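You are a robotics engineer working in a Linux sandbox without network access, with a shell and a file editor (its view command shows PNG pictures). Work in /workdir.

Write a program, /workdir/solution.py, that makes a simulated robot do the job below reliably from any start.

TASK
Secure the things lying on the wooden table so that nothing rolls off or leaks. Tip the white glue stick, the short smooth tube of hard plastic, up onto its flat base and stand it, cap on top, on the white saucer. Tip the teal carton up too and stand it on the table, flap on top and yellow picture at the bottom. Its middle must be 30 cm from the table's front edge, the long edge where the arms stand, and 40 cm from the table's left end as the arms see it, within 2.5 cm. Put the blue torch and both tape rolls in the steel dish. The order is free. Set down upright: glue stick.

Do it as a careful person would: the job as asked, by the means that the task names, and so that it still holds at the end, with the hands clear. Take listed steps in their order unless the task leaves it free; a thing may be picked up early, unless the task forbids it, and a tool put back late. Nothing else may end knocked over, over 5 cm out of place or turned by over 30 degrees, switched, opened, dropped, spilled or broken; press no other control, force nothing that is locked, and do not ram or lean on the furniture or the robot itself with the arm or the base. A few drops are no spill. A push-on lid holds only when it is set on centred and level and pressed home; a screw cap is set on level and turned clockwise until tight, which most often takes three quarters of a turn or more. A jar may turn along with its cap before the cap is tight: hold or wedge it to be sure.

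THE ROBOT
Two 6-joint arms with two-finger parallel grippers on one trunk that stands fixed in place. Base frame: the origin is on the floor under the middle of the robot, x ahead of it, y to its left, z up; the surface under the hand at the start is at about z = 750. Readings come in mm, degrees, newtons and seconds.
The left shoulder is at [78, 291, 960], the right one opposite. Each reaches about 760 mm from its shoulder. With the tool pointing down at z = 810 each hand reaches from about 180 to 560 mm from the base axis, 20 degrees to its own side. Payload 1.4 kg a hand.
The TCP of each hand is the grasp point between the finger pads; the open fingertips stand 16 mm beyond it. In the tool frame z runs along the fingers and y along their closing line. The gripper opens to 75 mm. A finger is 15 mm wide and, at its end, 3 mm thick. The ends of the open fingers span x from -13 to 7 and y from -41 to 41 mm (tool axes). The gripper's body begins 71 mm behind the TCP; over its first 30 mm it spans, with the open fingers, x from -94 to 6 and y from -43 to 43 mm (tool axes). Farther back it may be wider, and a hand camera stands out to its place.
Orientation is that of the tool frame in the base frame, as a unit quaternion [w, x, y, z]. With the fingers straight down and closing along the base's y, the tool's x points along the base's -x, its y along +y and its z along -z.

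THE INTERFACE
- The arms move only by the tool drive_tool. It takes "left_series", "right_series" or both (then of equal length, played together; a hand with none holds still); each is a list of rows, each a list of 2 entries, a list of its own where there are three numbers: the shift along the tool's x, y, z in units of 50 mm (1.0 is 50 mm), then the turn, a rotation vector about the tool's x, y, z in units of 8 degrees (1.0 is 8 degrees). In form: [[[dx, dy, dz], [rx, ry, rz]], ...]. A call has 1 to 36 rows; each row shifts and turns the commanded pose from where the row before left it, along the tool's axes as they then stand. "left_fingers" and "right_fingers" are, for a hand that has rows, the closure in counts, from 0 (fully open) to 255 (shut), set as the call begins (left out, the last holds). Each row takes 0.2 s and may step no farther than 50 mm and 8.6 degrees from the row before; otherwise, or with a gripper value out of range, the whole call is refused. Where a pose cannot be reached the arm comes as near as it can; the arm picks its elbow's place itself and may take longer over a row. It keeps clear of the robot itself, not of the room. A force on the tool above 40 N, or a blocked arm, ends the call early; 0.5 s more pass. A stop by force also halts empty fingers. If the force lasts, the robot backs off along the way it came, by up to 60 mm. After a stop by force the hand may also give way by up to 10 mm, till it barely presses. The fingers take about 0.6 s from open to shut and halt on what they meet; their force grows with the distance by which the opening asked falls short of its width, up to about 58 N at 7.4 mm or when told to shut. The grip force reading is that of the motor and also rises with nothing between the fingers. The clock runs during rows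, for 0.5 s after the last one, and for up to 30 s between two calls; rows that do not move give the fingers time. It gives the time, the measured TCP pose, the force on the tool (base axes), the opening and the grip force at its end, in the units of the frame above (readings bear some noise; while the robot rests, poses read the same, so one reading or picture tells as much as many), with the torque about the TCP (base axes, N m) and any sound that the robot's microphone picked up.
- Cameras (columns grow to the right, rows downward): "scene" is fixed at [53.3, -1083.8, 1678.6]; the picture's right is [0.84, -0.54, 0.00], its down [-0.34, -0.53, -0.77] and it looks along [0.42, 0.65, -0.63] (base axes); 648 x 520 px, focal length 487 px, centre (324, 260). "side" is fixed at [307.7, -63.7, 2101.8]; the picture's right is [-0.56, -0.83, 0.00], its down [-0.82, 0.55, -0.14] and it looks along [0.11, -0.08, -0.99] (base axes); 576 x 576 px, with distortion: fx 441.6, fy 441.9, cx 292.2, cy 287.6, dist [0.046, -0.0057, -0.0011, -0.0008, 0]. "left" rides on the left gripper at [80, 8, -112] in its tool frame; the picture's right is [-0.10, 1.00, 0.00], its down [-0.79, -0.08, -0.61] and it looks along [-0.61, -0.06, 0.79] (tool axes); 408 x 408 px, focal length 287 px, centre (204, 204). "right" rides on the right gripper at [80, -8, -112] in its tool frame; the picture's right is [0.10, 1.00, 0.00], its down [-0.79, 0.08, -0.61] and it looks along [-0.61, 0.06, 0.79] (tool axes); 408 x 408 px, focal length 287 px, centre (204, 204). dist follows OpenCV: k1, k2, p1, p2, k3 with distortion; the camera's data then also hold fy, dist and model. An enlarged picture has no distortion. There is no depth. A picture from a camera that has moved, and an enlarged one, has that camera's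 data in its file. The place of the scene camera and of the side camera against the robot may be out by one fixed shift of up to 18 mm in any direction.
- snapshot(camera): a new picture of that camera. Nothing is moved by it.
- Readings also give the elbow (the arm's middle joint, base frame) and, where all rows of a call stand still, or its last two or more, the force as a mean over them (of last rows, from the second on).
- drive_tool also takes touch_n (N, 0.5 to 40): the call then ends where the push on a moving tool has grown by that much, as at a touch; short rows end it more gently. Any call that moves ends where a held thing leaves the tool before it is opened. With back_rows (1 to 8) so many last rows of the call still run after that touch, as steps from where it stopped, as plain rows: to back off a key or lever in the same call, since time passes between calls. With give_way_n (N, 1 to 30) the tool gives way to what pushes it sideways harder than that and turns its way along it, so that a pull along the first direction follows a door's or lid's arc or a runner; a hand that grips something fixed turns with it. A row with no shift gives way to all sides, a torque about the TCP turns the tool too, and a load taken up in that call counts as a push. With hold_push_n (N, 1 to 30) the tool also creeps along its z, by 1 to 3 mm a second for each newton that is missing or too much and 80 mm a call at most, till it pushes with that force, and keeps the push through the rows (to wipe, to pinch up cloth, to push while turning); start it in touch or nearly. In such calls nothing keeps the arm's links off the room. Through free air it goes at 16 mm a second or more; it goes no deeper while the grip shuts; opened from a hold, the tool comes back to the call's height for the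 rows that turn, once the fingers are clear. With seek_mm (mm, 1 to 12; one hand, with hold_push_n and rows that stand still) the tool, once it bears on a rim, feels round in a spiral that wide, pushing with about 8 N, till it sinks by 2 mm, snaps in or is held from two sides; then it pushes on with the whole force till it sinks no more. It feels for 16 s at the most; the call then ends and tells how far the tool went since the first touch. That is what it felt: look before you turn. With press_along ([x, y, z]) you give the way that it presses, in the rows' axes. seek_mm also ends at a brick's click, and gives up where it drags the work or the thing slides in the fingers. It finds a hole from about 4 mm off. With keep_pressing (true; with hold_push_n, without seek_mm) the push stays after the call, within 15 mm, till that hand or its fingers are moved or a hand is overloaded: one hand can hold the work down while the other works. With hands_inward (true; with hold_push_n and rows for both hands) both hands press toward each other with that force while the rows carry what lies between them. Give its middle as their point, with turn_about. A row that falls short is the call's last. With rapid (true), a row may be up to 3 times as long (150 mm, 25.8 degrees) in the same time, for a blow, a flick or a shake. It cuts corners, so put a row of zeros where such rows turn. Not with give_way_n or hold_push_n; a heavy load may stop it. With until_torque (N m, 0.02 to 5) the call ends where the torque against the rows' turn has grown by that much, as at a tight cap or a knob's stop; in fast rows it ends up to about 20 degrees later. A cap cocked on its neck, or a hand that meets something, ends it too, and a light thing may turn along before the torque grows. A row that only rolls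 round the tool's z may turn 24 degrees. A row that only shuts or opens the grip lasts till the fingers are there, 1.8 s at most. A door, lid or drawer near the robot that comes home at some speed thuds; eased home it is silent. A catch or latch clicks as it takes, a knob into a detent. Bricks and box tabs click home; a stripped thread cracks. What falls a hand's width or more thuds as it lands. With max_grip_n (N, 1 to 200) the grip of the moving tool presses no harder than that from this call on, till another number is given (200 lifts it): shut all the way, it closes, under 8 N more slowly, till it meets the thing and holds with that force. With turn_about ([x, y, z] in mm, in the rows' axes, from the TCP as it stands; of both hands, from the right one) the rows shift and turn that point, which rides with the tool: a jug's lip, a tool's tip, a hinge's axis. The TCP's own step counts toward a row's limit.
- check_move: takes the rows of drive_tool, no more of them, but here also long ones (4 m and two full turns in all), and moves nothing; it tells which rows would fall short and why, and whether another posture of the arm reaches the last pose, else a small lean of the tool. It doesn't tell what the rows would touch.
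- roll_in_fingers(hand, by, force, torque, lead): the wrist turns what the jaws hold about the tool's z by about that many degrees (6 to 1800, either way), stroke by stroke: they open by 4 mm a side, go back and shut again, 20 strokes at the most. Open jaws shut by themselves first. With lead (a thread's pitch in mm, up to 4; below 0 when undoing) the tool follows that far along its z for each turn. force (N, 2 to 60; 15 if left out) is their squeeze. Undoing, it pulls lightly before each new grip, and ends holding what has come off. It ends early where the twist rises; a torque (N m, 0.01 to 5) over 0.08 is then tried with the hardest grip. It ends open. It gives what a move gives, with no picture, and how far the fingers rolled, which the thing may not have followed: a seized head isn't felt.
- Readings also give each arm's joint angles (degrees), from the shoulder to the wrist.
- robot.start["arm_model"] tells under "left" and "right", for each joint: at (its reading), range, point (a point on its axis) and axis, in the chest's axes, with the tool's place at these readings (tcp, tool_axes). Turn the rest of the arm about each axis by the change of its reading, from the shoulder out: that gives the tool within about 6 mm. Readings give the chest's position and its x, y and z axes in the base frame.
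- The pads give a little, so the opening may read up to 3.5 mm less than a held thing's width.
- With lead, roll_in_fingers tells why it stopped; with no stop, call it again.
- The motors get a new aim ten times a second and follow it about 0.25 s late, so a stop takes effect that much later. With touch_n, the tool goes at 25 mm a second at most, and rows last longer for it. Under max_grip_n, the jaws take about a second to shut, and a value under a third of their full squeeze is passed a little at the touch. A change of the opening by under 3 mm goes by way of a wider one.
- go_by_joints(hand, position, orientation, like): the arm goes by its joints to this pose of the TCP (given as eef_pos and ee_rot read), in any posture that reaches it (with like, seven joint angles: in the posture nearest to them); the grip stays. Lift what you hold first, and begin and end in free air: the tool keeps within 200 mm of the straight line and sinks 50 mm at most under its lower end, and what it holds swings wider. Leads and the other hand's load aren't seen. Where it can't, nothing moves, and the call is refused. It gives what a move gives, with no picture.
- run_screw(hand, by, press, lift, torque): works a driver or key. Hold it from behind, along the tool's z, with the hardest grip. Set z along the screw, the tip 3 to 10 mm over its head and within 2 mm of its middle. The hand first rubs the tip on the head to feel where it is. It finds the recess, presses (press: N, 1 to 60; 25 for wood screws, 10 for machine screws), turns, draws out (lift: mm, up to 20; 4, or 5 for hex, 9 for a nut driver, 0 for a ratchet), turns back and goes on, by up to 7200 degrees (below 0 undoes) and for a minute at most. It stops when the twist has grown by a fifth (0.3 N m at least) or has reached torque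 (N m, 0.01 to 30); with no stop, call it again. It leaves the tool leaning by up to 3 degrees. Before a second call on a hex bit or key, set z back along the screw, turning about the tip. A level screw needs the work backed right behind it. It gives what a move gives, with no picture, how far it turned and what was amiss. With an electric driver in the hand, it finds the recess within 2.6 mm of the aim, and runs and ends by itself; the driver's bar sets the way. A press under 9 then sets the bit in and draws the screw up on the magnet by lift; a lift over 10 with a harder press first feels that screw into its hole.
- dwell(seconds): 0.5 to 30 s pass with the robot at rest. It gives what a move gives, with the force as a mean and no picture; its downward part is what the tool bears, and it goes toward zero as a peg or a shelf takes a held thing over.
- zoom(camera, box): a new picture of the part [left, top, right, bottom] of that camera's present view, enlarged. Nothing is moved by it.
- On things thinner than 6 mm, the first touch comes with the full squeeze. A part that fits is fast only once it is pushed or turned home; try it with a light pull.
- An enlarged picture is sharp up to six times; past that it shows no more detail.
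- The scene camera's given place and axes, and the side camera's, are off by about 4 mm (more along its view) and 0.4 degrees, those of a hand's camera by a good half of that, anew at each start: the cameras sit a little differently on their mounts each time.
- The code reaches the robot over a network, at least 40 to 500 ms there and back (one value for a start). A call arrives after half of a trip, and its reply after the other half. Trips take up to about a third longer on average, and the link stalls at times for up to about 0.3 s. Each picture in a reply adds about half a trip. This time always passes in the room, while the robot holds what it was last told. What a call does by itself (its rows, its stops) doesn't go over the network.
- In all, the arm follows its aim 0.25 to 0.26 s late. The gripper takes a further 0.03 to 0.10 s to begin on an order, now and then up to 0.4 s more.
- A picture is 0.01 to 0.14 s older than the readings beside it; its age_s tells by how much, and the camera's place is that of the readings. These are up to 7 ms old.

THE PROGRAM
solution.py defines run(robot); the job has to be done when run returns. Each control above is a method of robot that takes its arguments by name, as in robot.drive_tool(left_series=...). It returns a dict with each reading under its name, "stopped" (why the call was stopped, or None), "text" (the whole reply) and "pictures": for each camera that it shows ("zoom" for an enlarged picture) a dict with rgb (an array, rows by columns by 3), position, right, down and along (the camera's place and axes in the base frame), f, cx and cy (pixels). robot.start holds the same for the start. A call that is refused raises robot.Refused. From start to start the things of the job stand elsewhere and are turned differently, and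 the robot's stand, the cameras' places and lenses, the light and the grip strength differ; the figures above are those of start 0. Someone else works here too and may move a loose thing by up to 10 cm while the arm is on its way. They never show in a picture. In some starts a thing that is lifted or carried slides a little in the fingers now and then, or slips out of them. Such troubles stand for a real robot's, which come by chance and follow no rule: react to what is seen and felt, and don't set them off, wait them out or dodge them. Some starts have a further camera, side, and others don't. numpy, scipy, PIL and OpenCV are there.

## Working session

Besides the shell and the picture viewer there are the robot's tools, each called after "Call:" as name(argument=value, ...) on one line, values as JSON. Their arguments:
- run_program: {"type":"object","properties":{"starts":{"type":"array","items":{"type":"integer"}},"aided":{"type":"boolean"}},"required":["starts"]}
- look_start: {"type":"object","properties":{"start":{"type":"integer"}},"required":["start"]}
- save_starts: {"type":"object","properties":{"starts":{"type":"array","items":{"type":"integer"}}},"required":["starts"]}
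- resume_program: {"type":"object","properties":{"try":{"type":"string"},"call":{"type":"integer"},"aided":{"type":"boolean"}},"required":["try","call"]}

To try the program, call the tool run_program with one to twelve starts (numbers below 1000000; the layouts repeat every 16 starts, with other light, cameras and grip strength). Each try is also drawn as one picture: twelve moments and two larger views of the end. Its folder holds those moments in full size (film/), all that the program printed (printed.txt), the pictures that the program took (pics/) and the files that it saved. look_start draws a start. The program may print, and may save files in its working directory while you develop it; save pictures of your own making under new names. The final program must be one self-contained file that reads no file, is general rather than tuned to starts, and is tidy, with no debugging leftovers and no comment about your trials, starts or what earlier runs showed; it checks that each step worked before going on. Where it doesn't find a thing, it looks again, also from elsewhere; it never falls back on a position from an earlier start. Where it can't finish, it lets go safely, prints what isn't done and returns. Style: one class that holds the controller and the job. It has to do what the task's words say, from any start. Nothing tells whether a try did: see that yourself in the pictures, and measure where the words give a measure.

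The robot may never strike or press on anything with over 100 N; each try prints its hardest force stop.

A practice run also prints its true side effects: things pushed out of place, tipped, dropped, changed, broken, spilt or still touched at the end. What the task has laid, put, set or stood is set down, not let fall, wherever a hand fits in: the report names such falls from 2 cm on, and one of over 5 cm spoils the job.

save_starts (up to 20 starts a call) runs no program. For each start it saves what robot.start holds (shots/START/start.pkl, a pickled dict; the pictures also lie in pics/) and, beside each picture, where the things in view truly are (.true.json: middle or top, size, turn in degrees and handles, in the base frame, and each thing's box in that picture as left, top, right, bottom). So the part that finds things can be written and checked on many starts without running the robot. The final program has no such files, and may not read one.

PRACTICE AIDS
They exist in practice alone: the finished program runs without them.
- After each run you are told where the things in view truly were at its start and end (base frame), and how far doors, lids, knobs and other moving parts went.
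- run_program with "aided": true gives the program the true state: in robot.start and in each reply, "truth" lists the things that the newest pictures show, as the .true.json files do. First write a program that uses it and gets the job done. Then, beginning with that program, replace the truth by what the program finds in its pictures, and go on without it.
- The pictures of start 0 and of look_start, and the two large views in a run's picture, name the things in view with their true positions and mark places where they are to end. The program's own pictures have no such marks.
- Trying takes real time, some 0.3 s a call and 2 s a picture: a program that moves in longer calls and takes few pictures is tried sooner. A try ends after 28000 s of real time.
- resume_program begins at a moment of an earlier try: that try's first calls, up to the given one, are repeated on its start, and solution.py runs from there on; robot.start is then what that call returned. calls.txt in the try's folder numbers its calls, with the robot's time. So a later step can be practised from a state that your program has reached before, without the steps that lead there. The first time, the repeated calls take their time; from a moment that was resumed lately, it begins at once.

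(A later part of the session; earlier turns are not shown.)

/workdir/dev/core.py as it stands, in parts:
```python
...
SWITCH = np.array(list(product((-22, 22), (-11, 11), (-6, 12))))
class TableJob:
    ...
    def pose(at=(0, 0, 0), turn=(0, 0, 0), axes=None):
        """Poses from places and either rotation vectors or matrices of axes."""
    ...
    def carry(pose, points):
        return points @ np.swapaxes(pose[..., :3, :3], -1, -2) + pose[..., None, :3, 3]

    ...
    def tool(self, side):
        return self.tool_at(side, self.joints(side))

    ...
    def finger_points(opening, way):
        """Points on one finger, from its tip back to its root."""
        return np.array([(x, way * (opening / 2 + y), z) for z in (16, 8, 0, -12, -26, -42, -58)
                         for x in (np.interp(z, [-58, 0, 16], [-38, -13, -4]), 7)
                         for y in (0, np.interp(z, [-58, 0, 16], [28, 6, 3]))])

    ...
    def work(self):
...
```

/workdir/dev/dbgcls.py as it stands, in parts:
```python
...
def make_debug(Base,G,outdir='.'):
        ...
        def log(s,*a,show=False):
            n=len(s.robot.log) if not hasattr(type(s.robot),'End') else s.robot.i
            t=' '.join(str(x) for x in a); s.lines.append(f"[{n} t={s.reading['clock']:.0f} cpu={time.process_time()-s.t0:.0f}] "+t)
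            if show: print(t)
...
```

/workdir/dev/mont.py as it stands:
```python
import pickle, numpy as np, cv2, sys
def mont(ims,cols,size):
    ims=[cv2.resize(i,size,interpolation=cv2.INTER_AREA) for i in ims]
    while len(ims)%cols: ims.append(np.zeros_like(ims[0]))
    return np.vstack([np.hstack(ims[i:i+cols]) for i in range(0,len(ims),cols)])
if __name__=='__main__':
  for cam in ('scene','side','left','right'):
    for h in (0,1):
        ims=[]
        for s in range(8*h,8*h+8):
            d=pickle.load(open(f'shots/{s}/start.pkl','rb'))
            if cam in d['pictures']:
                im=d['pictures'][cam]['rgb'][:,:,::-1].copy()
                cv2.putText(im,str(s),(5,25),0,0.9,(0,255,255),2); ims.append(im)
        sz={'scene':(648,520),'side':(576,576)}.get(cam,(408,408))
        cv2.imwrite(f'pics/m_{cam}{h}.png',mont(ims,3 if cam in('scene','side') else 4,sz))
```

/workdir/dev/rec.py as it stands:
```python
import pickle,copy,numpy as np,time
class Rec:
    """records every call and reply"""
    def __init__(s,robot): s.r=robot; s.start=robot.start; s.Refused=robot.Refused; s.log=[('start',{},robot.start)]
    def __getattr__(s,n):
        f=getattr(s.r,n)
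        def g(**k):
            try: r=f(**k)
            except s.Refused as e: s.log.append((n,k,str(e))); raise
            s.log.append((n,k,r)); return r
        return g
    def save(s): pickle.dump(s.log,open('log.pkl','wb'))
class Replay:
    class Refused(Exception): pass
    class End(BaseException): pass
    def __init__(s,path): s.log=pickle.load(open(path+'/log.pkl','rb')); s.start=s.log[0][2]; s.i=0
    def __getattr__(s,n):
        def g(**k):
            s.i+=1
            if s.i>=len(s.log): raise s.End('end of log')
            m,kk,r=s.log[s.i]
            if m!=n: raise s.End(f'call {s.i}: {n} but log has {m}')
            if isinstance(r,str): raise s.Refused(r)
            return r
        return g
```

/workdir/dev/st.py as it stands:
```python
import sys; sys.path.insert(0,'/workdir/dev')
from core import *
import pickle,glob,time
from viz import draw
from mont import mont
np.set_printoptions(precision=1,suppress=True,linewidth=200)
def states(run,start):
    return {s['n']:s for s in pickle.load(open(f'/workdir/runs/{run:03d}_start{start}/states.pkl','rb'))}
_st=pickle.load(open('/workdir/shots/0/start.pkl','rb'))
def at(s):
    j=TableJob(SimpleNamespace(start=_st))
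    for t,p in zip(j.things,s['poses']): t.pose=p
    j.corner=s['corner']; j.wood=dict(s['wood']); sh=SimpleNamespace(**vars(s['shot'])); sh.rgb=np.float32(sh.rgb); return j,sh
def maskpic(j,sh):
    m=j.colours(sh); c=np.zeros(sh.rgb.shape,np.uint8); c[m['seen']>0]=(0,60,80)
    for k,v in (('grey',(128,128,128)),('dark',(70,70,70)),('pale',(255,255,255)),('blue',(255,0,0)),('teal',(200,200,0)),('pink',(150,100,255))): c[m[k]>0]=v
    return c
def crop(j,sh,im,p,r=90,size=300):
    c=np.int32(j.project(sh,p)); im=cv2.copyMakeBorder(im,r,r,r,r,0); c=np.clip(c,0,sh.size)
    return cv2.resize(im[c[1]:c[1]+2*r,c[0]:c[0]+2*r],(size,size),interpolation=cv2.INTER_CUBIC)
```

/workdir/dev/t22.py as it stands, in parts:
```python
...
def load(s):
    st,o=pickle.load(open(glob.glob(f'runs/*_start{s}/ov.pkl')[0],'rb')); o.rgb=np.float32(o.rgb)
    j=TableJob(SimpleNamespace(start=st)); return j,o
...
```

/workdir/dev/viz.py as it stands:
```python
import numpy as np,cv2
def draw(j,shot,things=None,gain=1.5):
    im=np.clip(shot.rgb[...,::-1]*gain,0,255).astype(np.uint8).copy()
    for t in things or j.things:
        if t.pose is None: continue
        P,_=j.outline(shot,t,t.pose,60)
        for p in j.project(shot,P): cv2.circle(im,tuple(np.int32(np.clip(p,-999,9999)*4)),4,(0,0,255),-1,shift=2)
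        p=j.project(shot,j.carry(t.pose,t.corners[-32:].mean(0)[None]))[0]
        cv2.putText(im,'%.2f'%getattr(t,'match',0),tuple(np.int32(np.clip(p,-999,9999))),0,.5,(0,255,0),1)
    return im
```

```bash
cd /workdir/dev; python3 - <<'EOF'
from st import *
S=states(18,104); j,sh=at(S[1]); im=np.uint8(np.clip(sh.rgb[...,::-1]*1.8,0,255)); m=maskpic(j,sh)
ims=[]
for p in ([769,-257,768],[268,-258,762],[319,-78,762]):
    ims+= [crop(j,sh,im,np.array(p,float),50,300),crop(j,sh,m,np.array(p,float),50,300)]
for n in (2,3,5,7,8,10):
    i=cv2.imread(glob.glob(f'/workdir/runs/018_start104/d{n:02d}_*.jpg')[0]); ims.append(cv2.resize(i,(300,300)))
cv2.imwrite('/workdir/pics/t.png',mont(ims,6,(300,300)))
import pickle
L=pickle.load(open('/workdir/runs/018_start104/log.pkl','rb'))
last=None
for i,(n,k,r) in enumerate(L):
    if isinstance(r,dict) and r.get('truth'):
        T={t['name']:t for t in r['truth']}
        if 'torch switch' in T or 'pocket torch' in T: print(i,n,k.get('camera'),T.get('torch switch'),{a:b for a,b in T.get('pocket torch',{}).items() if a in('centre','yaw','tilt','roll')})
EOF
```

```text
0 start None {'name': 'torch switch', 'centre': [452.0, 215.0, 784.0], 'moves': 'slides', 'axis': [-0.54, 0.84, 0.04], 'now': 0.0, 'shut_open': [0.0, 8.0]} {'centre': [454.0, 213.0, 767.0], 'yaw': 123.0, 'tilt': 2}
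1 go_by_joints None {'name': 'torch switch', 'centre': [452.0, 215.0, 784.0], 'moves': 'slides', 'axis': [-0.54, 0.84, 0.04], 'now': 0.0, 'shut_open': [0.0, 8.0]} {'centre': [454.0, 213.0, 767.0], 'yaw': 123.0, 'tilt': 2}
2 drive_tool None None {'centre': [454.0, 213.0, 767.0], 'yaw': 123.0, 'tilt': 2}
3 go_by_joints None None {'centre': [454.0, 213.0, 767.0], 'yaw': 123.0, 'tilt': 2}
4 drive_tool None None {'centre': [454.0, 213.0, 767.0], 'yaw': 123.0, 'tilt': 2}
5 zoom scene None {'centre': [454.0, 213.0, 767.0], 'yaw': 123.0, 'tilt': 2}
6 zoom scene None {'centre': [454.0, 213.0, 767.0], 'yaw': 123.0, 'tilt': 2}
7 zoom scene None {'centre': [454.0, 213.0, 767.0], 'yaw': 123.0, 'tilt': 2}
8 zoom scene None {'centre': [454.0, 213.0, 767.0], 'yaw': 123.0, 'tilt': 2}
9 drive_tool None {'name': 'torch switch', 'centre': [452.0, 215.0, 784.0], 'moves': 'slides', 'axis': [-0.54, 0.84, 0.04], 'now': 0.0, 'shut_open': [0.0, 8.0]} {'centre': [454.0, 213.0, 767.0], 'yaw': 123.0, 'tilt': 2}
10 drive_tool None {'name': 'torch switch', 'centre': [452.0, 215.0, 784.0], 'moves': 'slides', 'axis': [-0.54, 0.84, 0.04], 'now': 0.0, 'shut_open': [0.0, 8.0]} {'centre': [454.0, 213.0, 767.0], 'yaw': 123.0, 'tilt': 2}
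11 zoom left {'name': 'torch switch', 'centre': [452.0, 215.0, 784.0], 'moves': 'slides', 'axis': [-0.54, 0.84, 0.04], 'now': 0.0, 'shut_open': [0.0, 8.0]} {'centre': [454.0, 213.0, 767.0], 'yaw': 123.0, 'tilt': 2}
12 drive_tool None {'name': 'torch switch', 'centre': [452.0, 215.0, 784.0], 'moves': 'slides', 'axis': [-0.54, 0.84, 0.04], 'now': 0.0, 'shut_open': [0.0, 8.0]} {'centre': [454.0, 213.0, 767.0], 'yaw': 123.0, 'tilt': 2}
13 zoom left {'name': 'torch switch', 'centre': [452.0, 215.0, 784.0], 'moves': 'slides', 'axis': [-0.54, 0.84, 0.04], 'now': 0.0, 'shut_open': [0.0, 8.0]} {'centre': [454.0, 213.0, 767.0], 'yaw': 123.0, 'tilt': 2}
14 drive_tool None {'name': 'torch switch', 'centre': [452.0, 215.0, 784.0], 'moves': 'slides', 'axis': [-0.54, 0.84, 0.04], 'now': 0.0, 'shut_open': [0.0, 8.0]} {'centre': [454.0, 213.0, 767.0], 'yaw': 123.0, 'tilt': 2}
15 zoom left {'name': 'torch switch', 'centre': [452.0, 215.0, 784.0], 'moves': 'slides', 'axis': [-0.54, 0.84, 0.04], 'now': 0.0, 'shut_open': [0.0, 8.0]} {'centre': [454.0, 213.0, 767.0], 'yaw': 123.0, 'tilt': 2}
16 drive_tool None {'name': 'torch switch', 'centre': [452.0, 215.0, 784.0], 'moves': 'slides', 'axis': [-0.54, 0.84, 0.04], 'now': 0.0, 'shut_open': [0.0, 8.0]} {'centre': [454.0, 213.0, 767.0], 'yaw': 123.0, 'tilt': 2}
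17 zoom left {'name': 'torch switch', 'centre': [452.0, 215.0, 784.0], 'moves': 'slides', 'axis': [-0.54, 0.84, 0.04], 'now': 0.0, 'shut_open': [0.0, 8.0]} {'centre': [454.0, 213.0, 767.0], 'yaw': 123.0, 'tilt': 2}
18 drive_tool None {'name': 'torch switch', 'centre': [452.0, 215.0, 784.0], 'moves': 'slides', 'axis': [-0.54, 0.84, 0.04], 'now': 0.0, 'shut_open': [0.0, 8.0]} {'centre': [454.0, 213.0, 767.0], 'yaw': 123.0, 'tilt': 2}
19 zoom left {'name': 'torch switch', 'centre': [452.0, 215.0, 784.0], 'moves': 'slides', 'axis': [-0.54, 0.84, 0.04], 'now': 0.0, 'shut_open': [0.0, 8.0]} {'centre': [454.0, 213.0, 767.0], 'yaw': 123.0, 'tilt': 2}
20 drive_tool None {'name': 'torch switch', 'centre': [452.0, 215.0, 784.0], 'moves': 'slides', 'axis': [-0.54, 0.84, 0.04], 'now': 0.0, 'shut_open': [0.0, 8.0]} {'centre': [454.0, 213.0, 767.0], 'yaw': 123.0, 'tilt': 2}
21 zoom left {'name': 'torch switch', 'centre': [452.0, 215.0, 784.0], 'moves': 'slides', 'axis': [-0.54, 0.84, 0.04], 'now': 0.0, 'shut_open': [0.0, 8.0]} {'centre': [454.0, 213.0, 767.0], 'yaw': 123.0, 'tilt': 2}
22 drive_tool None None {'centre': [454.0, 213.0, 767.0], 'yaw': 123.0, 'tilt': 2}
23 drive_tool None None {'centre': [454.0, 213.0, 767.0], 'yaw': 123.0, 'tilt': 2}
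24 drive_tool None None {'centre': [454.0, 213.0, 767.0], 'yaw': 123.0, 'tilt': 2}
25 zoom right None {'centre': [454.0, 213.0, 767.0], 'yaw': 123.0, 'tilt': 2}
26 drive_tool None None {'centre': [454.0, 213.0, 767.0], 'yaw': 123.0, 'tilt': 2}
27 zoom right None {'centre': [454.0, 213.0, 767.0], 'yaw': 123.0, 'tilt': 2}
28 drive_tool None {'name': 'torch switch', 'centre': [452.0, 215.0, 784.0], 'moves': 'slides', 'axis': [-0.54, 0.84, 0.04], 'now': 0.0, 'shut_open': [0.0, 8.0]} {'centre': [454.0, 213.0, 767.0], 'yaw': 123.0, 'tilt': 2}
29 zoom right {'name': 'torch switch', 'centre': [452.0, 215.0, 784.0], 'moves': 'slides', 'axis': [-0.54, 0.84, 0.04], 'now': 0.0, 'shut_open': [0.0, 8.0]} {'centre': [454.0, 213.0, 767.0], 'yaw': 123.0, 'tilt': 2}
30 drive_tool None {'name': 'torch switch', 'centre': [452.0, 215.0, 784.0], 'moves': 'slides', 'axis': [-0.54, 0.84, 0.04], 'now': 0.0, 'shut_open': [0.0, 8.0]} {'centre': [454.0, 213.0, 767.0], 'yaw': 123.0, 'tilt': 2}
31 zoom right {'name': 'torch switch', 'centre': [452.0, 215.0, 784.0], 'moves': 'slides', 'axis': [-0.54, 0.84, 0.04], 'now': 0.0, 'shut_open': [0.0, 8.0]} {'centre': [454.0, 213.0, 767.0], 'yaw': 123.0, 'tilt': 2}
32 drive_tool None None {'centre': [454.0, 213.0, 767.0], 'yaw': 123.0, 'tilt': 2}
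33 zoom right None {'centre': [454.0, 213.0, 767.0], 'yaw': 123.0, 'tilt': 2}
34 drive_tool None {'name': 'torch switch', 'centre': [452.0, 215.0, 784.0], 'moves': 'slides', 'axis': [-0.54, 0.84, 0.04], 'now': 0.0, 'shut_open': [0.0, 8.0]} {'centre': [454.0, 213.0, 767.0], 'yaw': 123.0, 'tilt': 2}
35 zoom right {'name': 'torch switch', 'centre': [452.0, 215.0, 784.0], 'moves': 'slides', 'axis': [-0.54, 0.84, 0.04], 'now': 0.0, 'shut_open': [0.0, 8.0]} {'centre': [454.0, 213.0, 767.0], 'yaw': 123.0, 'tilt': 2}
36 drive_tool None None {'centre': [454.0, 213.0, 767.0], 'yaw': 123.0, 'tilt': 2}
37 zoom scene None {'centre': [454.0, 213.0, 767.0], 'yaw': 123.0, 'tilt': 2}
38 zoom scene None {'centre': [454.0, 213.0, 767.0], 'yaw': 123.0, 'tilt': 2}
39 zoom scene None {'centre': [454.0, 213.0, 767.0], 'yaw': 123.0, 'tilt': 2}
40 zoom scene None {'centre': [454.0, 213.0, 767.0], 'yaw': 123.0, 'tilt': 2}
41 drive_tool None {'name': 'torch switch', 'centre': [452.0, 215.0, 784.0], 'moves': 'slides', 'axis': [-0.54, 0.84, 0.04], 'now': 0.0, 'shut_open': [0.0, 8.0]} {'centre': [454.0, 213.0, 767.0], 'yaw': 123.0, 'tilt': 2}
42 drive_tool None {'name': 'torch switch', 'centre': [516.0, 205.0, 784.0], 'moves': 'slides', 'axis': [-0.54, 0.84, 0.04], 'now': 0.0, 'shut_open': [0.0, 8.0]} {'centre': [514.0, 202.0, 767.0], 'yaw': 123.0, 'tilt': 11}
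43 zoom left {'name': 'torch switch', 'centre': [521.0, 200.0, 784.0], 'moves': 'slides', 'axis': [-0.59, 0.81, 0.04], 'now': 0.0, 'shut_open': [0.0, 8.0]} {'centre': [523.0, 198.0, 767.0], 'yaw': 126.0, 'tilt': 4}
44 drive_tool None {'name': 'torch switch', 'centre': [523.0, 200.0, 784.0], 'moves': 'slides', 'axis': [-0.59, 0.81, 0.04], 'now': 0.0, 'shut_open': [0.0, 8.0]} {'centre': [525.0, 198.0, 767.0], 'yaw': 126.0, 'tilt': 3}
45 go_by_joints None {'name': 'torch switch', 'centre': [523.0, 200.0, 784.0], 'moves': 'slides', 'axis': [-0.59, 0.81, 0.04], 'now': 0.0, 'shut_open': [0.0, 8.0]} {'centre': [525.0, 198.0, 767.0], 'yaw': 126.0, 'tilt': 3}
46 drive_tool None None {'centre': [525.0, 198.0, 767.0], 'yaw': 126.0, 'tilt': 3}
47 zoom scene None {'centre': [525.0, 198.0, 767.0], 'yaw': 126.0, 'tilt': 3}
48 zoom scene None {'centre': [525.0, 198.0, 767.0], 'yaw': 126.0, 'tilt': 3}
49 zoom scene None {'centre': [525.0, 198.0, 767.0], 'yaw': 126.0, 'tilt': 3}
50 zoom scene None {'centre': [525.0, 198.0, 767.0], 'yaw': 126.0, 'tilt': 3}
51 drive_tool None {'name': 'torch switch', 'centre': [523.0, 200.0, 784.0], 'moves': 'slides', 'axis': [-0.59, 0.81, 0.04], 'now': 0.0, 'shut_open': [0.0, 8.0]} {'centre': [525.0, 198.0, 767.0], 'yaw': 126.0, 'tilt': 3}
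52 drive_tool None {'name': 'torch switch', 'centre': [523.0, 200.0, 784.0], 'moves': 'slides', 'axis': [-0.59, 0.81, 0.04], 'now': 0.0, 'shut_open': [0.0, 8.0]} {'centre': [525.0, 198.0, 767.0], 'yaw': 126.0, 'tilt': 3}
53 zoom left {'name': 'torch switch', 'centre': [523.0, 200.0, 784.0], 'moves': 'slides', 'axis': [-0.59, 0.81, 0.04], 'now': 0.0, 'shut_open': [0.0, 8.0]} {'centre': [525.0, 198.0, 767.0], 'yaw': 126.0, 'tilt': 3}
54 drive_tool None {'name': 'torch switch', 'centre': [523.0, 200.0, 784.0], 'moves': 'slides', 'axis': [-0.59, 0.81, 0.04], 'now': 0.0, 'shut_open': [0.0, 8.0]} {'centre': [525.0, 198.0, 767.0], 'yaw': 126.0, 'tilt': 3}
55 drive_tool None {'name': 'torch switch', 'centre': [523.0, 200.0, 784.0], 'moves': 'slides', 'axis': [-0.59, 0.81, 0.04], 'now': 0.0, 'shut_open': [0.0, 8.0]} {'centre': [525.0, 198.0, 767.0], 'yaw': 126.0, 'tilt': 3}
56 drive_tool None {'name': 'torch switch', 'centre': [523.0, 200.0, 784.0], 'moves': 'slides', 'axis': [-0.59, 0.81, 0.04], 'now': 0.0, 'shut_open': [0.0, 8.0]} {'centre': [525.0, 198.0, 767.0], 'yaw': 126.0, 'tilt': 3}
57 drive_tool None {'name': 'torch switch', 'centre': [523.0, 200.0, 784.0], 'moves': 'slides', 'axis': [-0.59, 0.81, 0.04], 'now': 0.0, 'shut_open': [0.0, 8.0]} {'centre': [525.0, 198.0, 767.0], 'yaw': 126.0, 'tilt': 3}
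58 drive_tool None {'name': 'torch switch', 'centre': [523.0, 200.0, 784.0], 'moves': 'slides', 'axis': [-0.59, 0.81, 0.04], 'now': 0.0, 'shut_open': [0.0, 8.0]} {'centre': [525.0, 198.0, 767.0], 'yaw': 126.0, 'tilt': 3}
59 drive_tool None {'name': 'torch switch', 'centre': [523.0, 200.0, 784.0], 'moves': 'slides', 'axis': [-0.59, 0.81, 0.04], 'now': 0.0, 'shut_open': [0.0, 8.0]} {'centre': [525.0, 198.0, 767.0], 'yaw': 126.0, 'tilt': 3}
60 drive_tool None {'name': 'torch switch', 'centre': [523.0, 200.0, 784.0], 'moves': 'slides', 'axis': [-0.59, 0.81, 0.04], 'now': 0.0, 'shut_open': [0.0, 8.0]} {'centre': [525.0, 198.0, 767.0], 'yaw': 126.0, 'tilt': 3}
61 drive_tool None {'name': 'torch switch', 'centre': [523.0, 200.0, 784.0], 'moves': 'slides', 'axis': [-0.59, 0.81, 0.04], 'now': -0.0, 'shut_open': [0.0, 8.0]} {'centre': [524.0, 198.0, 767.0], 'yaw': 126.0, 'tilt': 3}
62 drive_tool None {'name': 'torch switch', 'centre': [520.0, 201.0, 831.0], 'moves': 'slides', 'axis': [-0.59, 0.81, 0.05], 'now': -0.0, 'shut_open': [0.0, 8.0]} {'centre': [521.0, 199.0, 814.0], 'yaw': 126.0, 'tilt': 4}
63 drive_tool None {'name': 'torch switch', 'centre': [522.0, 201.0, 838.0], 'moves': 'slides', 'axis': [-0.59, 0.81, 0.05], 'now': -0.0, 'shut_open': [0.0, 8.0]} {'centre': [523.0, 199.0, 821.0], 'yaw': 126.0, 'tilt': 3}
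64 drive_tool None {'name': 'torch switch', 'centre': [376.0, 122.0, 842.0], 'moves': 'slides', 'axis': [-0.96, 0.27, 0.04], 'now': -0.0, 'shut_open': [0.0, 8.0]} {'centre': [378.0, 121.0, 825.0], 'yaw': 164.0, 'tilt': 3}
65 zoom left {'name': 'torch switch', 'centre': [376.0, 122.0, 842.0], 'moves': 'slides', 'axis': [-0.96, 0.27, 0.04], 'now': -0.0, 'shut_open': [0.0, 8.0]} {'centre': [378.0, 121.0, 825.0], 'yaw': 164.0, 'tilt': 3}
66 drive_tool None {'name': 'torch switch', 'centre': [377.0, 120.0, 819.0], 'moves': 'slides', 'axis': [-0.96, 0.27, 0.03], 'now': -0.0, 'shut_open': [0.0, 8.0]} {'centre': [379.0, 119.0, 802.0], 'yaw': 164.0, 'tilt': 3}
67 drive_tool None {'name': 'torch switch', 'centre': [375.0, 121.0, 818.0], 'moves': 'slides', 'axis': [-0.96, 0.27, 0.04], 'now': -0.0, 'shut_open': [0.0, 8.0]} {'centre': [377.0, 120.0, 800.0], 'yaw': 164.0, 'tilt': 3}
68 drive_tool None {'name': 'torch switch', 'centre': [377.0, 120.0, 806.0], 'moves': 'slides', 'axis': [-0.96, 0.27, 0.03], 'now': -0.0, 'shut_open': [0.0, 8.0]} {'centre': [379.0, 119.0, 789.0], 'yaw': 164.0, 'tilt': 3}
69 drive_tool None {'name': 'torch switch', 'centre': [377.0, 120.0, 797.0], 'moves': 'slides', 'axis': [-0.96, 0.27, 0.04], 'now': -0.0, 'shut_open': [0.0, 8.0]} {'centre': [379.0, 119.0, 780.0], 'yaw': 164.0, 'tilt': 3}
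70 drive_tool None {'name': 'torch switch', 'centre': [377.0, 120.0, 794.0], 'moves': 'slides', 'axis': [-0.96, 0.27, 0.04], 'now': -0.0, 'shut_open': [0.0, 8.0]} {'centre': [379.0, 119.0, 777.0], 'yaw': 164.0, 'tilt': 3}
71 drive_tool None {'name': 'torch switch', 'centre': [377.0, 120.0, 790.0], 'moves': 'slides', 'axis': [-0.96, 0.27, 0.04], 'now': -0.0, 'shut_open': [0.0, 8.0]} {'centre': [379.0, 119.0, 772.0], 'yaw': 164.0, 'tilt': 3}
72 drive_tool None {'name': 'torch switch', 'centre': [378.0, 120.0, 786.0], 'moves': 'slides', 'axis': [-0.96, 0.27, 0.03], 'now': -0.0, 'shut_open': [0.0, 8.0]} {'centre': [380.0, 119.0, 769.0], 'yaw': 164.0, 'tilt': 3}
73 drive_tool None {'name': 'torch switch', 'centre': [378.0, 120.0, 784.0], 'moves': 'slides', 'axis': [-0.96, 0.27, 0.04], 'now': -0.0, 'shut_open': [0.0, 8.0]} {'centre': [380.0, 119.0, 767.0], 'yaw': 165.0, 'tilt': 3}
74 drive_tool None {'name': 'torch switch', 'centre': [378.0, 120.0, 784.0], 'moves': 'slides', 'axis': [-0.96, 0.27, 0.04], 'now': -0.0, 'shut_open': [0.0, 8.0]} {'centre': [380.0, 119.0, 767.0], 'yaw': 165.0, 'tilt': 3}
75 drive_tool None {'name': 'torch switch', 'centre': [378.0, 120.0, 784.0], 'moves': 'slides', 'axis': [-0.96, 0.27, 0.04], 'now': -0.0, 'shut_open': [0.0, 8.0]} {'centre': [380.0, 119.0, 767.0], 'yaw': 165.0, 'tilt': 3}
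76 drive_tool None {'name': 'torch switch', 'centre': [378.0, 120.0, 784.0], 'moves': 'slides', 'axis': [-0.96, 0.27, 0.04], 'now': -0.0, 'shut_open': [0.0, 8.0]} {'centre': [380.0, 119.0, 767.0], 'yaw': 165.0, 'tilt': 3}
77 drive_tool None {'name': 'torch switch', 'centre': [378.0, 120.0, 784.0], 'moves': 'slides', 'axis': [-0.96, 0.27, 0.04], 'now': -0.0, 'shut_open': [0.0, 8.0]} {'centre': [380.0, 119.0, 767.0], 'yaw': 165.0, 'tilt': 3}
78 drive_tool None {'name': 'torch switch', 'centre': [378.0, 120.0, 784.0], 'moves': 'slides', 'axis': [-0.96, 0.27, 0.04], 'now': -0.0, 'shut_open': [0.0, 8.0]} {'centre': [380.0, 119.0, 767.0], 'yaw': 165.0, 'tilt': 3}
79 drive_tool None {'name': 'torch switch', 'centre': [378.0, 120.0, 784.0], 'moves': 'slides', 'axis': [-0.96, 0.27, 0.04], 'now': -0.0, 'shut_open': [0.0, 8.0]} {'centre': [380.0, 119.0, 767.0], 'yaw': 165.0, 'tilt': 3}
80 drive_tool None {'name': 'torch switch', 'centre': [378.0, 120.0, 784.0], 'moves': 'slides', 'axis': [-0.96, 0.27, 0.04], 'now': -0.0, 'shut_open': [0.0, 8.0]} {'centre': [380.0, 119.0, 767.0], 'yaw': 165.0, 'tilt': 3}
81 go_by_joints None {'name': 'torch switch', 'centre': [378.0, 120.0, 784.0], 'moves': 'slides', 'axis': [-0.96, 0.27, 0.04], 'now': -0.0, 'shut_open': [0.0, 8.0]} {'centre': [380.0, 119.0, 767.0], 'yaw': 165.0, 'tilt': 3}
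82 drive_tool None None {'centre': [380.0, 119.0, 767.0], 'yaw': 165.0, 'tilt': 3}
83 zoom scene None {'centre': [380.0, 119.0, 767.0], 'yaw': 165.0, 'tilt': 3}
84 zoom scene None {'centre': [380.0, 119.0, 767.0], 'yaw': 165.0, 'tilt': 3}
85 zoom scene None {'centre': [380.0, 119.0, 767.0], 'yaw': 165.0, 'tilt': 3}
86 zoom scene None {'centre': [380.0, 119.0, 767.0], 'yaw': 165.0, 'tilt': 3}
87 drive_tool None None {'centre': [380.0, 119.0, 767.0], 'yaw': 165.0, 'tilt': 3}
88 drive_tool None {'name': 'torch switch', 'centre': [378.0, 120.0, 784.0], 'moves': 'slides', 'axis': [-0.96, 0.27, 0.04], 'now': -0.0, 'shut_open': [0.0, 8.0]} {'centre': [380.0, 119.0, 767.0], 'yaw': 165.0, 'tilt': 3}
89 zoom right {'name': 'torch switch', 'centre': [378.0, 120.0, 784.0], 'moves': 'slides', 'axis': [-0.96, 0.27, 0.04], 'now': -0.0, 'shut_open': [0.0, 8.0]} {'centre': [380.0, 119.0, 767.0], 'yaw': 165.0, 'tilt': 3}
90 drive_tool None {'name': 'torch switch', 'centre': [378.0, 120.0, 784.0], 'moves': 'slides', 'axis': [-0.96, 0.27, 0.04], 'now': -0.0, 'shut_open': [0.0, 8.0]} {'centre': [380.0, 119.0, 767.0], 'yaw': 165.0, 'tilt': 3}
91 drive_tool None {'name': 'torch switch', 'centre': [378.0, 120.0, 784.0], 'moves': 'slides', 'axis': [-0.96, 0.27, 0.04], 'now': -0.0, 'shut_open': [0.0, 8.0]} {'centre': [380.0, 119.0, 767.0], 'yaw': 165.0, 'tilt': 3}
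92 drive_tool None {'name': 'torch switch', 'centre': [378.0, 120.0, 784.0], 'moves': 'slides', 'axis': [-0.96, 0.27, 0.04], 'now': -0.0, 'shut_open': [0.0, 8.0]} {'centre': [380.0, 119.0, 767.0], 'yaw': 165.0, 'tilt': 3}
93 drive_tool None {'name': 'torch switch', 'centre': [378.0, 120.0, 784.0], 'moves': 'slides', 'axis': [-0.96, 0.27, 0.04], 'now': -0.0, 'shut_open': [0.0, 8.0]} {'centre': [380.0, 119.0, 767.0], 'yaw': 165.0, 'tilt': 3}
94 drive_tool None {'name': 'torch switch', 'centre': [378.0, 120.0, 784.0], 'moves': 'slides', 'axis': [-0.96, 0.27, 0.04], 'now': -0.0, 'shut_open': [0.0, 8.0]} {'centre': [380.0, 119.0, 767.0], 'yaw': 165.0, 'tilt': 3}
95 drive_tool None {'name': 'torch switch', 'centre': [378.0, 120.0, 784.0], 'moves': 'slides', 'axis': [-0.96, 0.27, 0.04], 'now': -0.0, 'shut_open': [0.0, 8.0]} {'centre': [380.0, 119.0, 767.0], 'yaw': 165.0, 'tilt': 3}
96 drive_tool None {'name': 'torch switch', 'centre': [378.0, 120.0, 784.0], 'moves': 'slides', 'axis': [-0.96, 0.27, 0.04], 'now': -0.0, 'shut_open': [0.0, 8.0]} {'centre': [380.0, 119.0, 767.0], 'yaw': 165.0, 'tilt': 3}
97 drive_tool None {'name': 'torch switch', 'centre': [378.0, 120.0, 784.0], 'moves': 'slides', 'axis': [-0.96, 0.27, 0.04], 'now': -0.0, 'shut_open': [0.0, 8.0]} {'centre': [380.0, 119.0, 767.0], 'yaw': 165.0, 'tilt': 3}
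98 drive_tool None {'name': 'torch switch', 'centre': [378.0, 120.0, 784.0], 'moves': 'slides', 'axis': [-0.96, 0.27, 0.04], 'now': -0.0, 'shut_open': [0.0, 8.0]} {'centre': [380.0, 119.0, 767.0], 'yaw': 165.0, 'tilt': 3}
99 drive_tool None {'name': 'torch switch', 'centre': [378.0, 120.0, 784.0], 'moves': 'slides', 'axis': [-0.96, 0.27, 0.04], 'now': -0.0, 'shut_open': [0.0, 8.0]} {'centre': [380.0, 119.0, 767.0], 'yaw': 165.0, 'tilt': 3}
100 drive_tool None {'name': 'torch switch', 'centre': [376.0, 117.0, 784.0], 'moves': 'slides', 'axis': [-0.96, 0.26, 0.04], 'now': -0.0, 'shut_open': [0.0, 8.0]} {'centre': [379.0, 116.0, 767.0], 'yaw': 165.0, 'tilt': 2}
101 drive_tool None {'name': 'torch switch', 'centre': [376.0, 117.0, 827.0], 'moves': 'slides', 'axis': [-0.96, 0.26, 0.04], 'now': -0.0, 'shut_open': [0.0, 8.0]} {'centre': [378.0, 116.0, 810.0], 'yaw': 165.0, 'tilt': 3}
102 drive_tool None {'name': 'torch switch', 'centre': [377.0, 119.0, 829.0], 'moves': 'slides', 'axis': [-0.96, 0.26, 0.04], 'now': -0.0, 'shut_open': [0.0, 8.0]} {'centre': [379.0, 118.0, 812.0], 'yaw': 165.0, 'tilt': 2}
103 drive_tool None {'name': 'torch switch', 'centre': [378.0, 120.0, 836.0], 'moves': 'slides', 'axis': [-0.96, 0.27, 0.03], 'now': -0.0, 'shut_open': [0.0, 8.0]} {'centre': [381.0, 120.0, 819.0], 'yaw': 165.0, 'tilt': 2}
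104 drive_tool None {'name': 'torch switch', 'centre': [416.0, -332.0, 841.0], 'moves': 'slides', 'axis': [1.0, 0.02, -0.01], 'now': 0.0, 'shut_open': [0.0, 8.0]} {'centre': [413.0, -332.0, 824.0], 'yaw': 1.0, 'tilt': 1}
105 zoom right {'name': 'torch switch', 'centre': [415.0, -332.0, 841.0], 'moves': 'slides', 'axis': [1.0, 0.02, -0.01], 'now': 0.0, 'shut_open': [0.0, 8.0]} {'centre': [412.0, -332.0, 824.0], 'yaw': 1.0, 'tilt': 1}
106 drive_tool None {'name': 'torch switch', 'centre': [414.0, -333.0, 831.0], 'moves': 'slides', 'axis': [1.0, 0.02, -0.01], 'now': 0.0, 'shut_open': [0.0, 8.0]} {'centre': [411.0, -333.0, 814.0], 'yaw': 1.0, 'tilt': 0}
107 drive_tool None {'name': 'torch switch', 'centre': [413.0, -333.0, 827.0], 'moves': 'slides', 'axis': [1.0, 0.03, -0.02], 'now': 0.0, 'shut_open': [0.0, 8.0]} {'centre': [410.0, -333.0, 810.0], 'yaw': 2.0, 'tilt': 1}
108 drive_tool None {'name': 'torch switch', 'centre': [413.0, -333.0, 813.0], 'moves': 'slides', 'axis': [1.0, 0.02, -0.02], 'now': 0.0, 'shut_open': [0.0, 8.0]} {'centre': [410.0, -333.0, 796.0], 'yaw': 1.0, 'tilt': 1}
109 drive_tool None {'name': 'torch switch', 'centre': [414.0, -333.0, 801.0], 'moves': 'slides', 'axis': [1.0, 0.03, -0.01], 'now': 0.0, 'shut_open': [0.0, 8.0]} {'centre': [411.0, -333.0, 784.0], 'yaw': 1.0, 'tilt': 1}
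110 drive_tool None {'name': 'torch switch', 'centre': [413.0, -333.0, 792.0], 'moves': 'slides', 'axis': [1.0, 0.03, -0.02], 'now': 0.0, 'shut_open': [0.0, 8.0]} {'centre': [409.0, -333.0, 775.0], 'yaw': 1.0, 'tilt': 1}
111 drive_tool None {'name': 'torch switch', 'centre': [413.0, -333.0, 790.0], 'moves': 'slides', 'axis': [1.0, 0.03, -0.02], 'now': 0.0, 'shut_open': [0.0, 8.0]} {'centre': [410.0, -333.0, 773.0], 'yaw': 1.0, 'tilt': 1}
112 drive_tool None {'name': 'torch switch', 'centre': [413.0, -333.0, 790.0], 'moves': 'slides', 'axis': [1.0, 0.02, -0.01], 'now': 0.0, 'shut_open': [0.0, 8.0]} {'centre': [410.0, -333.0, 773.0], 'yaw': 1.0, 'tilt': 1}
113 drive_tool None {'name': 'torch switch', 'centre': [413.0, -333.0, 789.0], 'moves': 'slides', 'axis': [1.0, 0.02, 0.0], 'now': 0.0, 'shut_open': [0.0, 8.0]} {'centre': [410.0, -333.0, 772.0], 'yaw': 1.0, 'tilt': 0}
114 drive_tool None {'name': 'torch switch', 'centre': [413.0, -333.0, 789.0], 'moves': 'slides', 'axis': [1.0, 0.02, 0.0], 'now': 0.0, 'shut_open': [0.0, 8.0]} {'centre': [410.0, -333.0, 772.0], 'yaw': 1.0, 'tilt': 0}
115 drive_tool None {'name': 'torch switch', 'centre': [412.0, -332.0, 788.0], 'moves': 'slides', 'axis': [1.0, -0.01, 0.04], 'now': 0.0, 'shut_open': [0.0, 8.0]} {'centre': [409.0, -332.0, 771.0], 'yaw': -1.0, 'tilt': 2}
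116 drive_tool None {'name': 'torch switch', 'centre': [412.0, -332.0, 788.0], 'moves': 'slides', 'axis': [1.0, -0.01, 0.04], 'now': 0.0, 'shut_open': [0.0, 8.0]} {'centre': [409.0, -332.0, 771.0], 'yaw': -1.0, 'tilt': 2}
117 drive_tool None {'name': 'torch switch', 'centre': [412.0, -332.0, 788.0], 'moves': 'slides', 'axis': [1.0, -0.01, 0.04], 'now': 0.0, 'shut_open': [0.0, 8.0]} {'centre': [409.0, -332.0, 771.0], 'yaw': -1.0, 'tilt': 2}
118 drive_tool None {'name': 'torch switch', 'centre': [412.0, -332.0, 788.0], 'moves': 'slides', 'axis': [1.0, -0.01, 0.04], 'now': 0.0, 'shut_open': [0.0, 8.0]} {'centre': [409.0, -332.0, 771.0], 'yaw': -1.0, 'tilt': 2}
119 zoom right {'name': 'torch switch', 'centre': [412.0, -332.0, 788.0], 'moves': 'slides', 'axis': [1.0, -0.01, 0.04], 'now': 0.0, 'shut_open': [0.0, 8.0]} {'centre': [409.0, -332.0, 771.0], 'yaw': -1.0, 'tilt': 2}
120 drive_tool None {'name': 'torch switch', 'centre': [412.0, -332.0, 788.0], 'moves': 'slides', 'axis': [1.0, -0.01, 0.04], 'now': 0.0, 'shut_open': [0.0, 8.0]} {'centre': [409.0, -332.0, 771.0], 'yaw': -1.0, 'tilt': 2}
121 go_by_joints None {'name': 'torch switch', 'centre': [412.0, -332.0, 788.0], 'moves': 'slides', 'axis': [1.0, -0.01, 0.04], 'now': 0.0, 'shut_open': [0.0, 8.0]} {'centre': [409.0, -332.0, 771.0], 'yaw': -1.0, 'tilt': 2}
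122 drive_tool None None {'centre': [409.0, -332.0, 771.0], 'yaw': -1.0, 'tilt': 2}
123 zoom scene None {'centre': [409.0, -332.0, 771.0], 'yaw': -1.0, 'tilt': 2}
124 zoom scene None {'centre': [409.0, -332.0, 771.0], 'yaw': -1.0, 'tilt': 2}
125 zoom scene None {'centre': [409.0, -332.0, 771.0], 'yaw': -1.0, 'tilt': 2}
126 zoom scene None {'centre': [409.0, -332.0, 771.0], 'yaw': -1.0, 'tilt': 2}
127 drive_tool None {'name': 'torch switch', 'centre': [412.0, -332.0, 788.0], 'moves': 'slides', 'axis': [1.0, -0.01, 0.04], 'now': 0.0, 'shut_open': [0.0, 8.0]} {'centre': [409.0, -332.0, 771.0], 'yaw': -1.0, 'tilt': 2}
128 drive_tool None {'name': 'torch switch', 'centre': [412.0, -332.0, 788.0], 'moves': 'slides', 'axis': [1.0, -0.01, 0.04], 'now': 0.0, 'shut_open': [0.0, 8.0]} {'centre': [409.0, -332.0, 771.0], 'yaw': -1.0, 'tilt': 2}
129 zoom right {'name': 'torch switch', 'centre': [412.0, -332.0, 788.0], 'moves': 'slides', 'axis': [1.0, -0.01, 0.04], 'now': 0.0, 'shut_open': [0.0, 8.0]} {'centre': [409.0, -332.0, 771.0], 'yaw': -1.0, 'tilt': 2}
130 drive_tool None {'name': 'torch switch', 'centre': [412.0, -332.0, 788.0], 'moves': 'slides', 'axis': [1.0, -0.01, 0.04], 'now': 0.0, 'shut_open': [0.0, 8.0]} {'centre': [409.0, -332.0, 771.0], 'yaw': -1.0, 'tilt': 2}
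131 drive_tool None {'name': 'torch switch', 'centre': [412.0, -332.0, 788.0], 'moves': 'slides', 'axis': [1.0, -0.01, 0.04], 'now': 0.0, 'shut_open': [0.0, 8.0]} {'centre': [409.0, -332.0, 771.0], 'yaw': -1.0, 'tilt': 2}
132 drive_tool None {'name': 'torch switch', 'centre': [412.0, -332.0, 788.0], 'moves': 'slides', 'axis': [1.0, -0.01, 0.04], 'now': 0.0, 'shut_open': [0.0, 8.0]} {'centre': [409.0, -332.0, 771.0], 'yaw': -1.0, 'tilt': 2}
133 drive_tool None {'name': 'torch switch', 'centre': [412.0, -332.0, 788.0], 'moves': 'slides', 'axis': [1.0, -0.01, 0.04], 'now': 0.0, 'shut_open': [0.0, 8.0]} {'centre': [409.0, -332.0, 771.0], 'yaw': -1.0, 'tilt': 2}
134 drive_tool None {'name': 'torch switch', 'centre': [412.0, -332.0, 788.0], 'moves': 'slides', 'axis': [1.0, -0.01, 0.04], 'now': 0.0, 'shut_open': [0.0, 8.0]} {'centre': [409.0, -332.0, 771.0], 'yaw': -1.0, 'tilt': 2}
135 drive_tool None {'name': 'torch switch', 'centre': [412.0, -332.0, 788.0], 'moves': 'slides', 'axis': [1.0, -0.01, 0.04], 'now': 0.0, 'shut_open': [0.0, 8.0]} {'centre': [409.0, -332.0, 771.0], 'yaw': -1.0, 'tilt': 2}
136 drive_tool None {'name': 'torch switch', 'centre': [412.0, -332.0, 788.0], 'moves': 'slides', 'axis': [1.0, -0.01, 0.04], 'now': 0.0, 'shut_open': [0.0, 8.0]} {'centre': [409.0, -332.0, 771.0], 'yaw': -1.0, 'tilt': 2}
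137 drive_tool None {'name': 'torch switch', 'centre': [412.0, -332.0, 788.0], 'moves': 'slides', 'axis': [1.0, -0.01, 0.04], 'now': 0.0, 'shut_open': [0.0, 8.0]} {'centre': [409.0, -332.0, 771.0], 'yaw': -1.0, 'tilt': 2}
138 drive_tool None {'name': 'torch switch', 'centre': [412.0, -332.0, 788.0], 'moves': 'slides', 'axis': [1.0, -0.01, 0.04], 'now': 0.0, 'shut_open': [0.0, 8.0]} {'centre': [409.0, -332.0, 771.0], 'yaw': -1.0, 'tilt': 2}
139 zoom right {'name': 'torch switch', 'centre': [412.0, -332.0, 788.0], 'moves': 'slides', 'axis': [1.0, -0.01, 0.04], 'now': 0.0, 'shut_open': [0.0, 8.0]} {'centre': [409.0, -332.0, 771.0], 'yaw': -1.0, 'tilt': 2}
140 drive_tool None {'name': 'torch switch', 'centre': [412.0, -332.0, 788.0], 'moves': 'slides', 'axis': [1.0, -0.01, 0.04], 'now': 0.0, 'shut_open': [0.0, 8.0]} {'centre': [409.0, -332.0, 771.0], 'yaw': -1.0, 'tilt': 2}
141 drive_tool None {'name': 'torch switch', 'centre': [412.0, -332.0, 788.0], 'moves': 'slides', 'axis': [1.0, -0.01, 0.04], 'now': 0.0, 'shut_open': [0.0, 8.0]} {'centre': [409.0, -332.0, 771.0], 'yaw': -1.0, 'tilt': 2}
142 drive_tool None {'name': 'torch switch', 'centre': [412.0, -332.0, 788.0], 'moves': 'slides', 'axis': [1.0, -0.01, 0.04], 'now': 0.0, 'shut_open': [0.0, 8.0]} {'centre': [409.0, -332.0, 771.0], 'yaw': -1.0, 'tilt': 2}
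143 drive_tool None {'name': 'torch switch', 'centre': [412.0, -332.0, 788.0], 'moves': 'slides', 'axis': [1.0, -0.01, 0.04], 'now': 0.0, 'shut_open': [0.0, 8.0]} {'centre': [409.0, -332.0, 771.0], 'yaw': -1.0, 'tilt': 2}
144 drive_tool None {'name': 'torch switch', 'centre': [412.0, -332.0, 788.0], 'moves': 'slides', 'axis': [1.0, -0.01, 0.04], 'now': 0.0, 'shut_open': [0.0, 8.0]} {'centre': [409.0, -332.0, 771.0], 'yaw': -1.0, 'tilt': 2}
145 drive_tool None {'name': 'torch switch', 'centre': [411.0, -330.0, 788.0], 'moves': 'slides', 'axis': [1.0, -0.02, 0.04], 'now': 0.0, 'shut_open': [0.0, 8.0]} {'centre': [409.0, -331.0, 771.0], 'yaw': -1.0, 'tilt': 3}
146 drive_tool None {'name': 'torch switch', 'centre': [411.0, -330.0, 788.0], 'moves': 'slides', 'axis': [1.0, -0.03, 0.04], 'now': 0.0, 'shut_open': [0.0, 8.0]} {'centre': [408.0, -330.0, 771.0], 'yaw': -2.0, 'tilt': 2}
147 drive_tool None {'name': 'torch switch', 'centre': [411.0, -330.0, 788.0], 'moves': 'slides', 'axis': [1.0, -0.03, 0.04], 'now': 0.0, 'shut_open': [0.0, 8.0]} {'centre': [409.0, -330.0, 771.0], 'yaw': -2.0, 'tilt': 2}
148 drive_tool None {'name': 'torch switch', 'centre': [411.0, -330.0, 788.0], 'moves': 'slides', 'axis': [1.0, -0.03, 0.04], 'now': 0.0, 'shut_open': [0.0, 8.0]} {'centre': [409.0, -330.0, 771.0], 'yaw': -2.0, 'tilt': 2}
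149 drive_tool None {'name': 'torch switch', 'centre': [411.0, -330.0, 788.0], 'moves': 'slides', 'axis': [1.0, -0.03, 0.04], 'now': 0.1, 'shut_open': [0.0, 8.0]} {'centre': [409.0, -330.0, 771.0], 'yaw': -2.0, 'tilt': 2}
150 drive_tool None {'name': 'torch switch', 'centre': [415.0, -330.0, 788.0], 'moves': 'slides', 'axis': [1.0, -0.03, 0.04], 'now': 3.5, 'shut_open': [0.0, 8.0]} {'centre': [409.0, -330.0, 771.0], 'yaw': -2.0, 'tilt': 2}
151 drive_tool None {'name': 'torch switch', 'centre': [415.0, -330.0, 788.0], 'moves': 'slides', 'axis': [1.0, -0.03, 0.04], 'now': 3.5, 'shut_open': [0.0, 8.0]} {'centre': [409.0, -330.0, 771.0], 'yaw': -2.0, 'tilt': 3}
152 drive_tool None {'name': 'torch switch', 'centre': [415.0, -330.0, 788.0], 'moves': 'slides', 'axis': [1.0, -0.03, 0.04], 'now': 3.5, 'shut_open': [0.0, 8.0]} {'centre': [409.0, -330.0, 771.0], 'yaw': -2.0, 'tilt': 3}
153 drive_tool None {'name': 'torch switch', 'centre': [415.0, -330.0, 788.0], 'moves': 'slides', 'axis': [1.0, -0.03, 0.04], 'now': 3.5, 'shut_open': [0.0, 8.0]} {'centre': [409.0, -330.0, 771.0], 'yaw': -2.0, 'tilt': 3}
154 zoom right {'name': 'torch switch', 'centre': [415.0, -330.0, 788.0], 'moves': 'slides', 'axis': [1.0, -0.03, 0.04], 'now': 3.5, 'shut_open': [0.0, 8.0]} {'centre': [409.0, -330.0, 771.0], 'yaw': -2.0, 'tilt': 3}
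155 drive_tool None {'name': 'torch switch', 'centre': [415.0, -330.0, 788.0], 'moves': 'slides', 'axis': [1.0, -0.03, 0.04], 'now': 3.5, 'shut_open': [0.0, 8.0]} {'centre': [409.0, -330.0, 771.0], 'yaw': -2.0, 'tilt': 3}
156 go_by_joints None {'name': 'torch switch', 'centre': [415.0, -330.0, 788.0], 'moves': 'slides', 'axis': [1.0, -0.03, 0.04], 'now': 3.5, 'shut_open': [0.0, 8.0]} {'centre': [409.0, -330.0, 771.0], 'yaw': -2.0, 'tilt': 3}
157 drive_tool None None {'centre': [409.0, -330.0, 771.0], 'yaw': -2.0, 'tilt': 3}
158 zoom scene None {'centre': [409.0, -330.0, 771.0], 'yaw': -2.0, 'tilt': 3}
159 zoom scene None {'centre': [409.0, -330.0, 771.0], 'yaw': -2.0, 'tilt': 3}
160 zoom scene None {'centre': [409.0, -330.0, 771.0], 'yaw': -2.0, 'tilt': 3}
161 zoom scene None {'centre': [409.0, -330.0, 771.0], 'yaw': -2.0, 'tilt': 3}
```

View /workdir/pics/t.png

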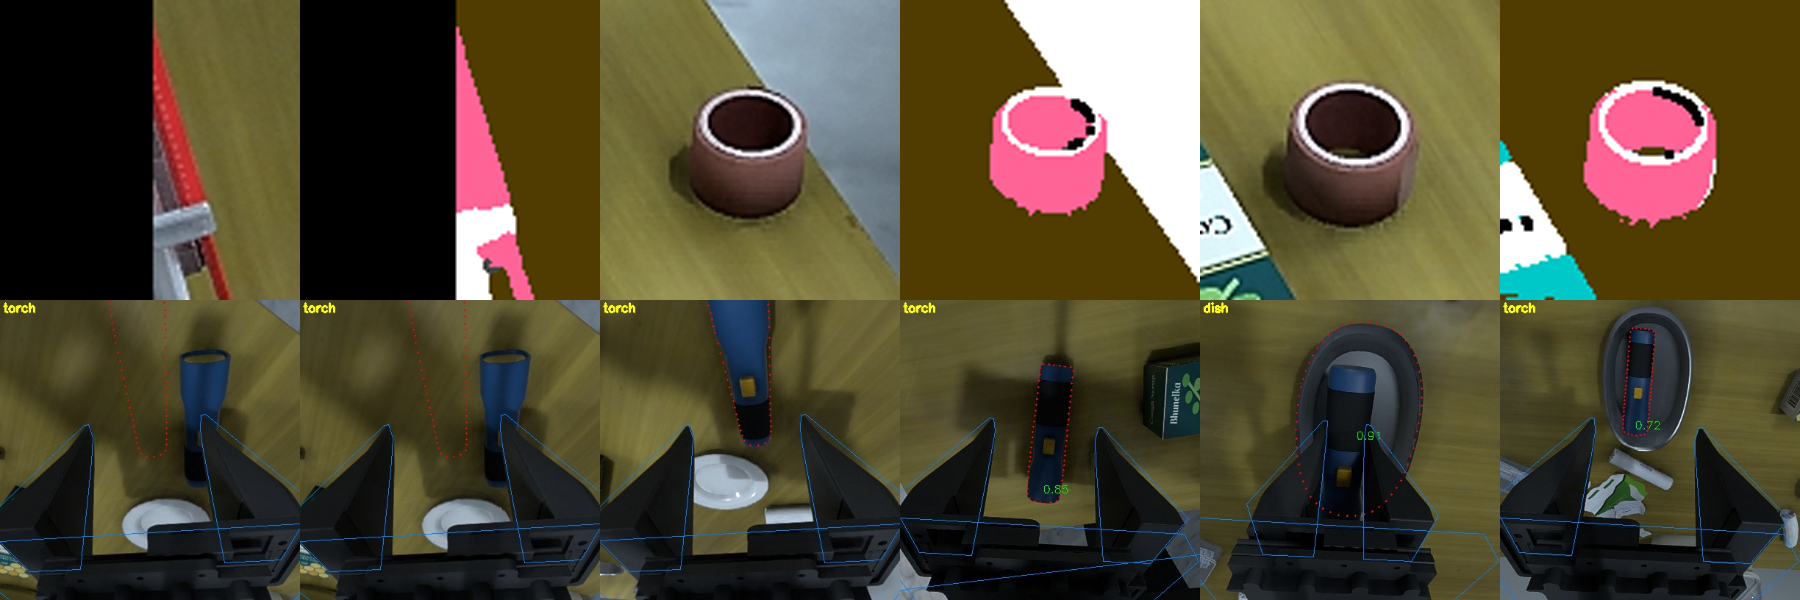

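```bash
cd /workdir/dev; cat > t54.py <<'EOF'
from st import *
from rec import Replay
from dbgcls import make_debug
import core,os
os.makedirs('/tmp/o',exist_ok=True)
R=Replay('/workdir/runs/018_start104'); D=make_debug(TableJob,vars(core),'/tmp/o')
class E(D):
    def heldpic(s,*a): pass
    def send(s,side,*a,**k):
        super().send(side,*a,**k)
        if 141<=R.i<=151:
            T=s.tool(side); tr=[t for t in R.log[R.i][2]['truth'] if 'roll' in t['name'] and t['centre'][0]>340]
            print(R.i,T[:3,3],'x',T[:3,0].round(2).tolist(),'z',T[:3,2].round(2).tolist(),s.reading[side+'_width'],[(t['centre'],t.get('tilt')) for t in tr])
            if R.i==149:
                P=s.carry(T,s.finger_points(35.2,1)); Q=s.carry(T,s.finger_points(35.2,-1)); print(np.c_[P,Q][::4]); print('torch',s.torch.pose[:3,3],'dish',s.dish.pose[:3,3]); print(s.carry(s.torch.pose,SWITCH))
j=E(R)
try: j.work()
except R.End as e: print(e)
EOF
python3 t54.py 2>&1 | tail -40
```

```text
corner [248.2 293.4 750. ] -0.1 sights 12
torch l stop v0.89 lean 2>2 [378. 113. 767.]
Trouble: the torch isn't where it was.
torch l stop v0.87 lean 8>8 [378. 113. 767.]
Trouble: the torch doesn't come to rest where it should.
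call 81: drive_tool but log has go_by_joints
```

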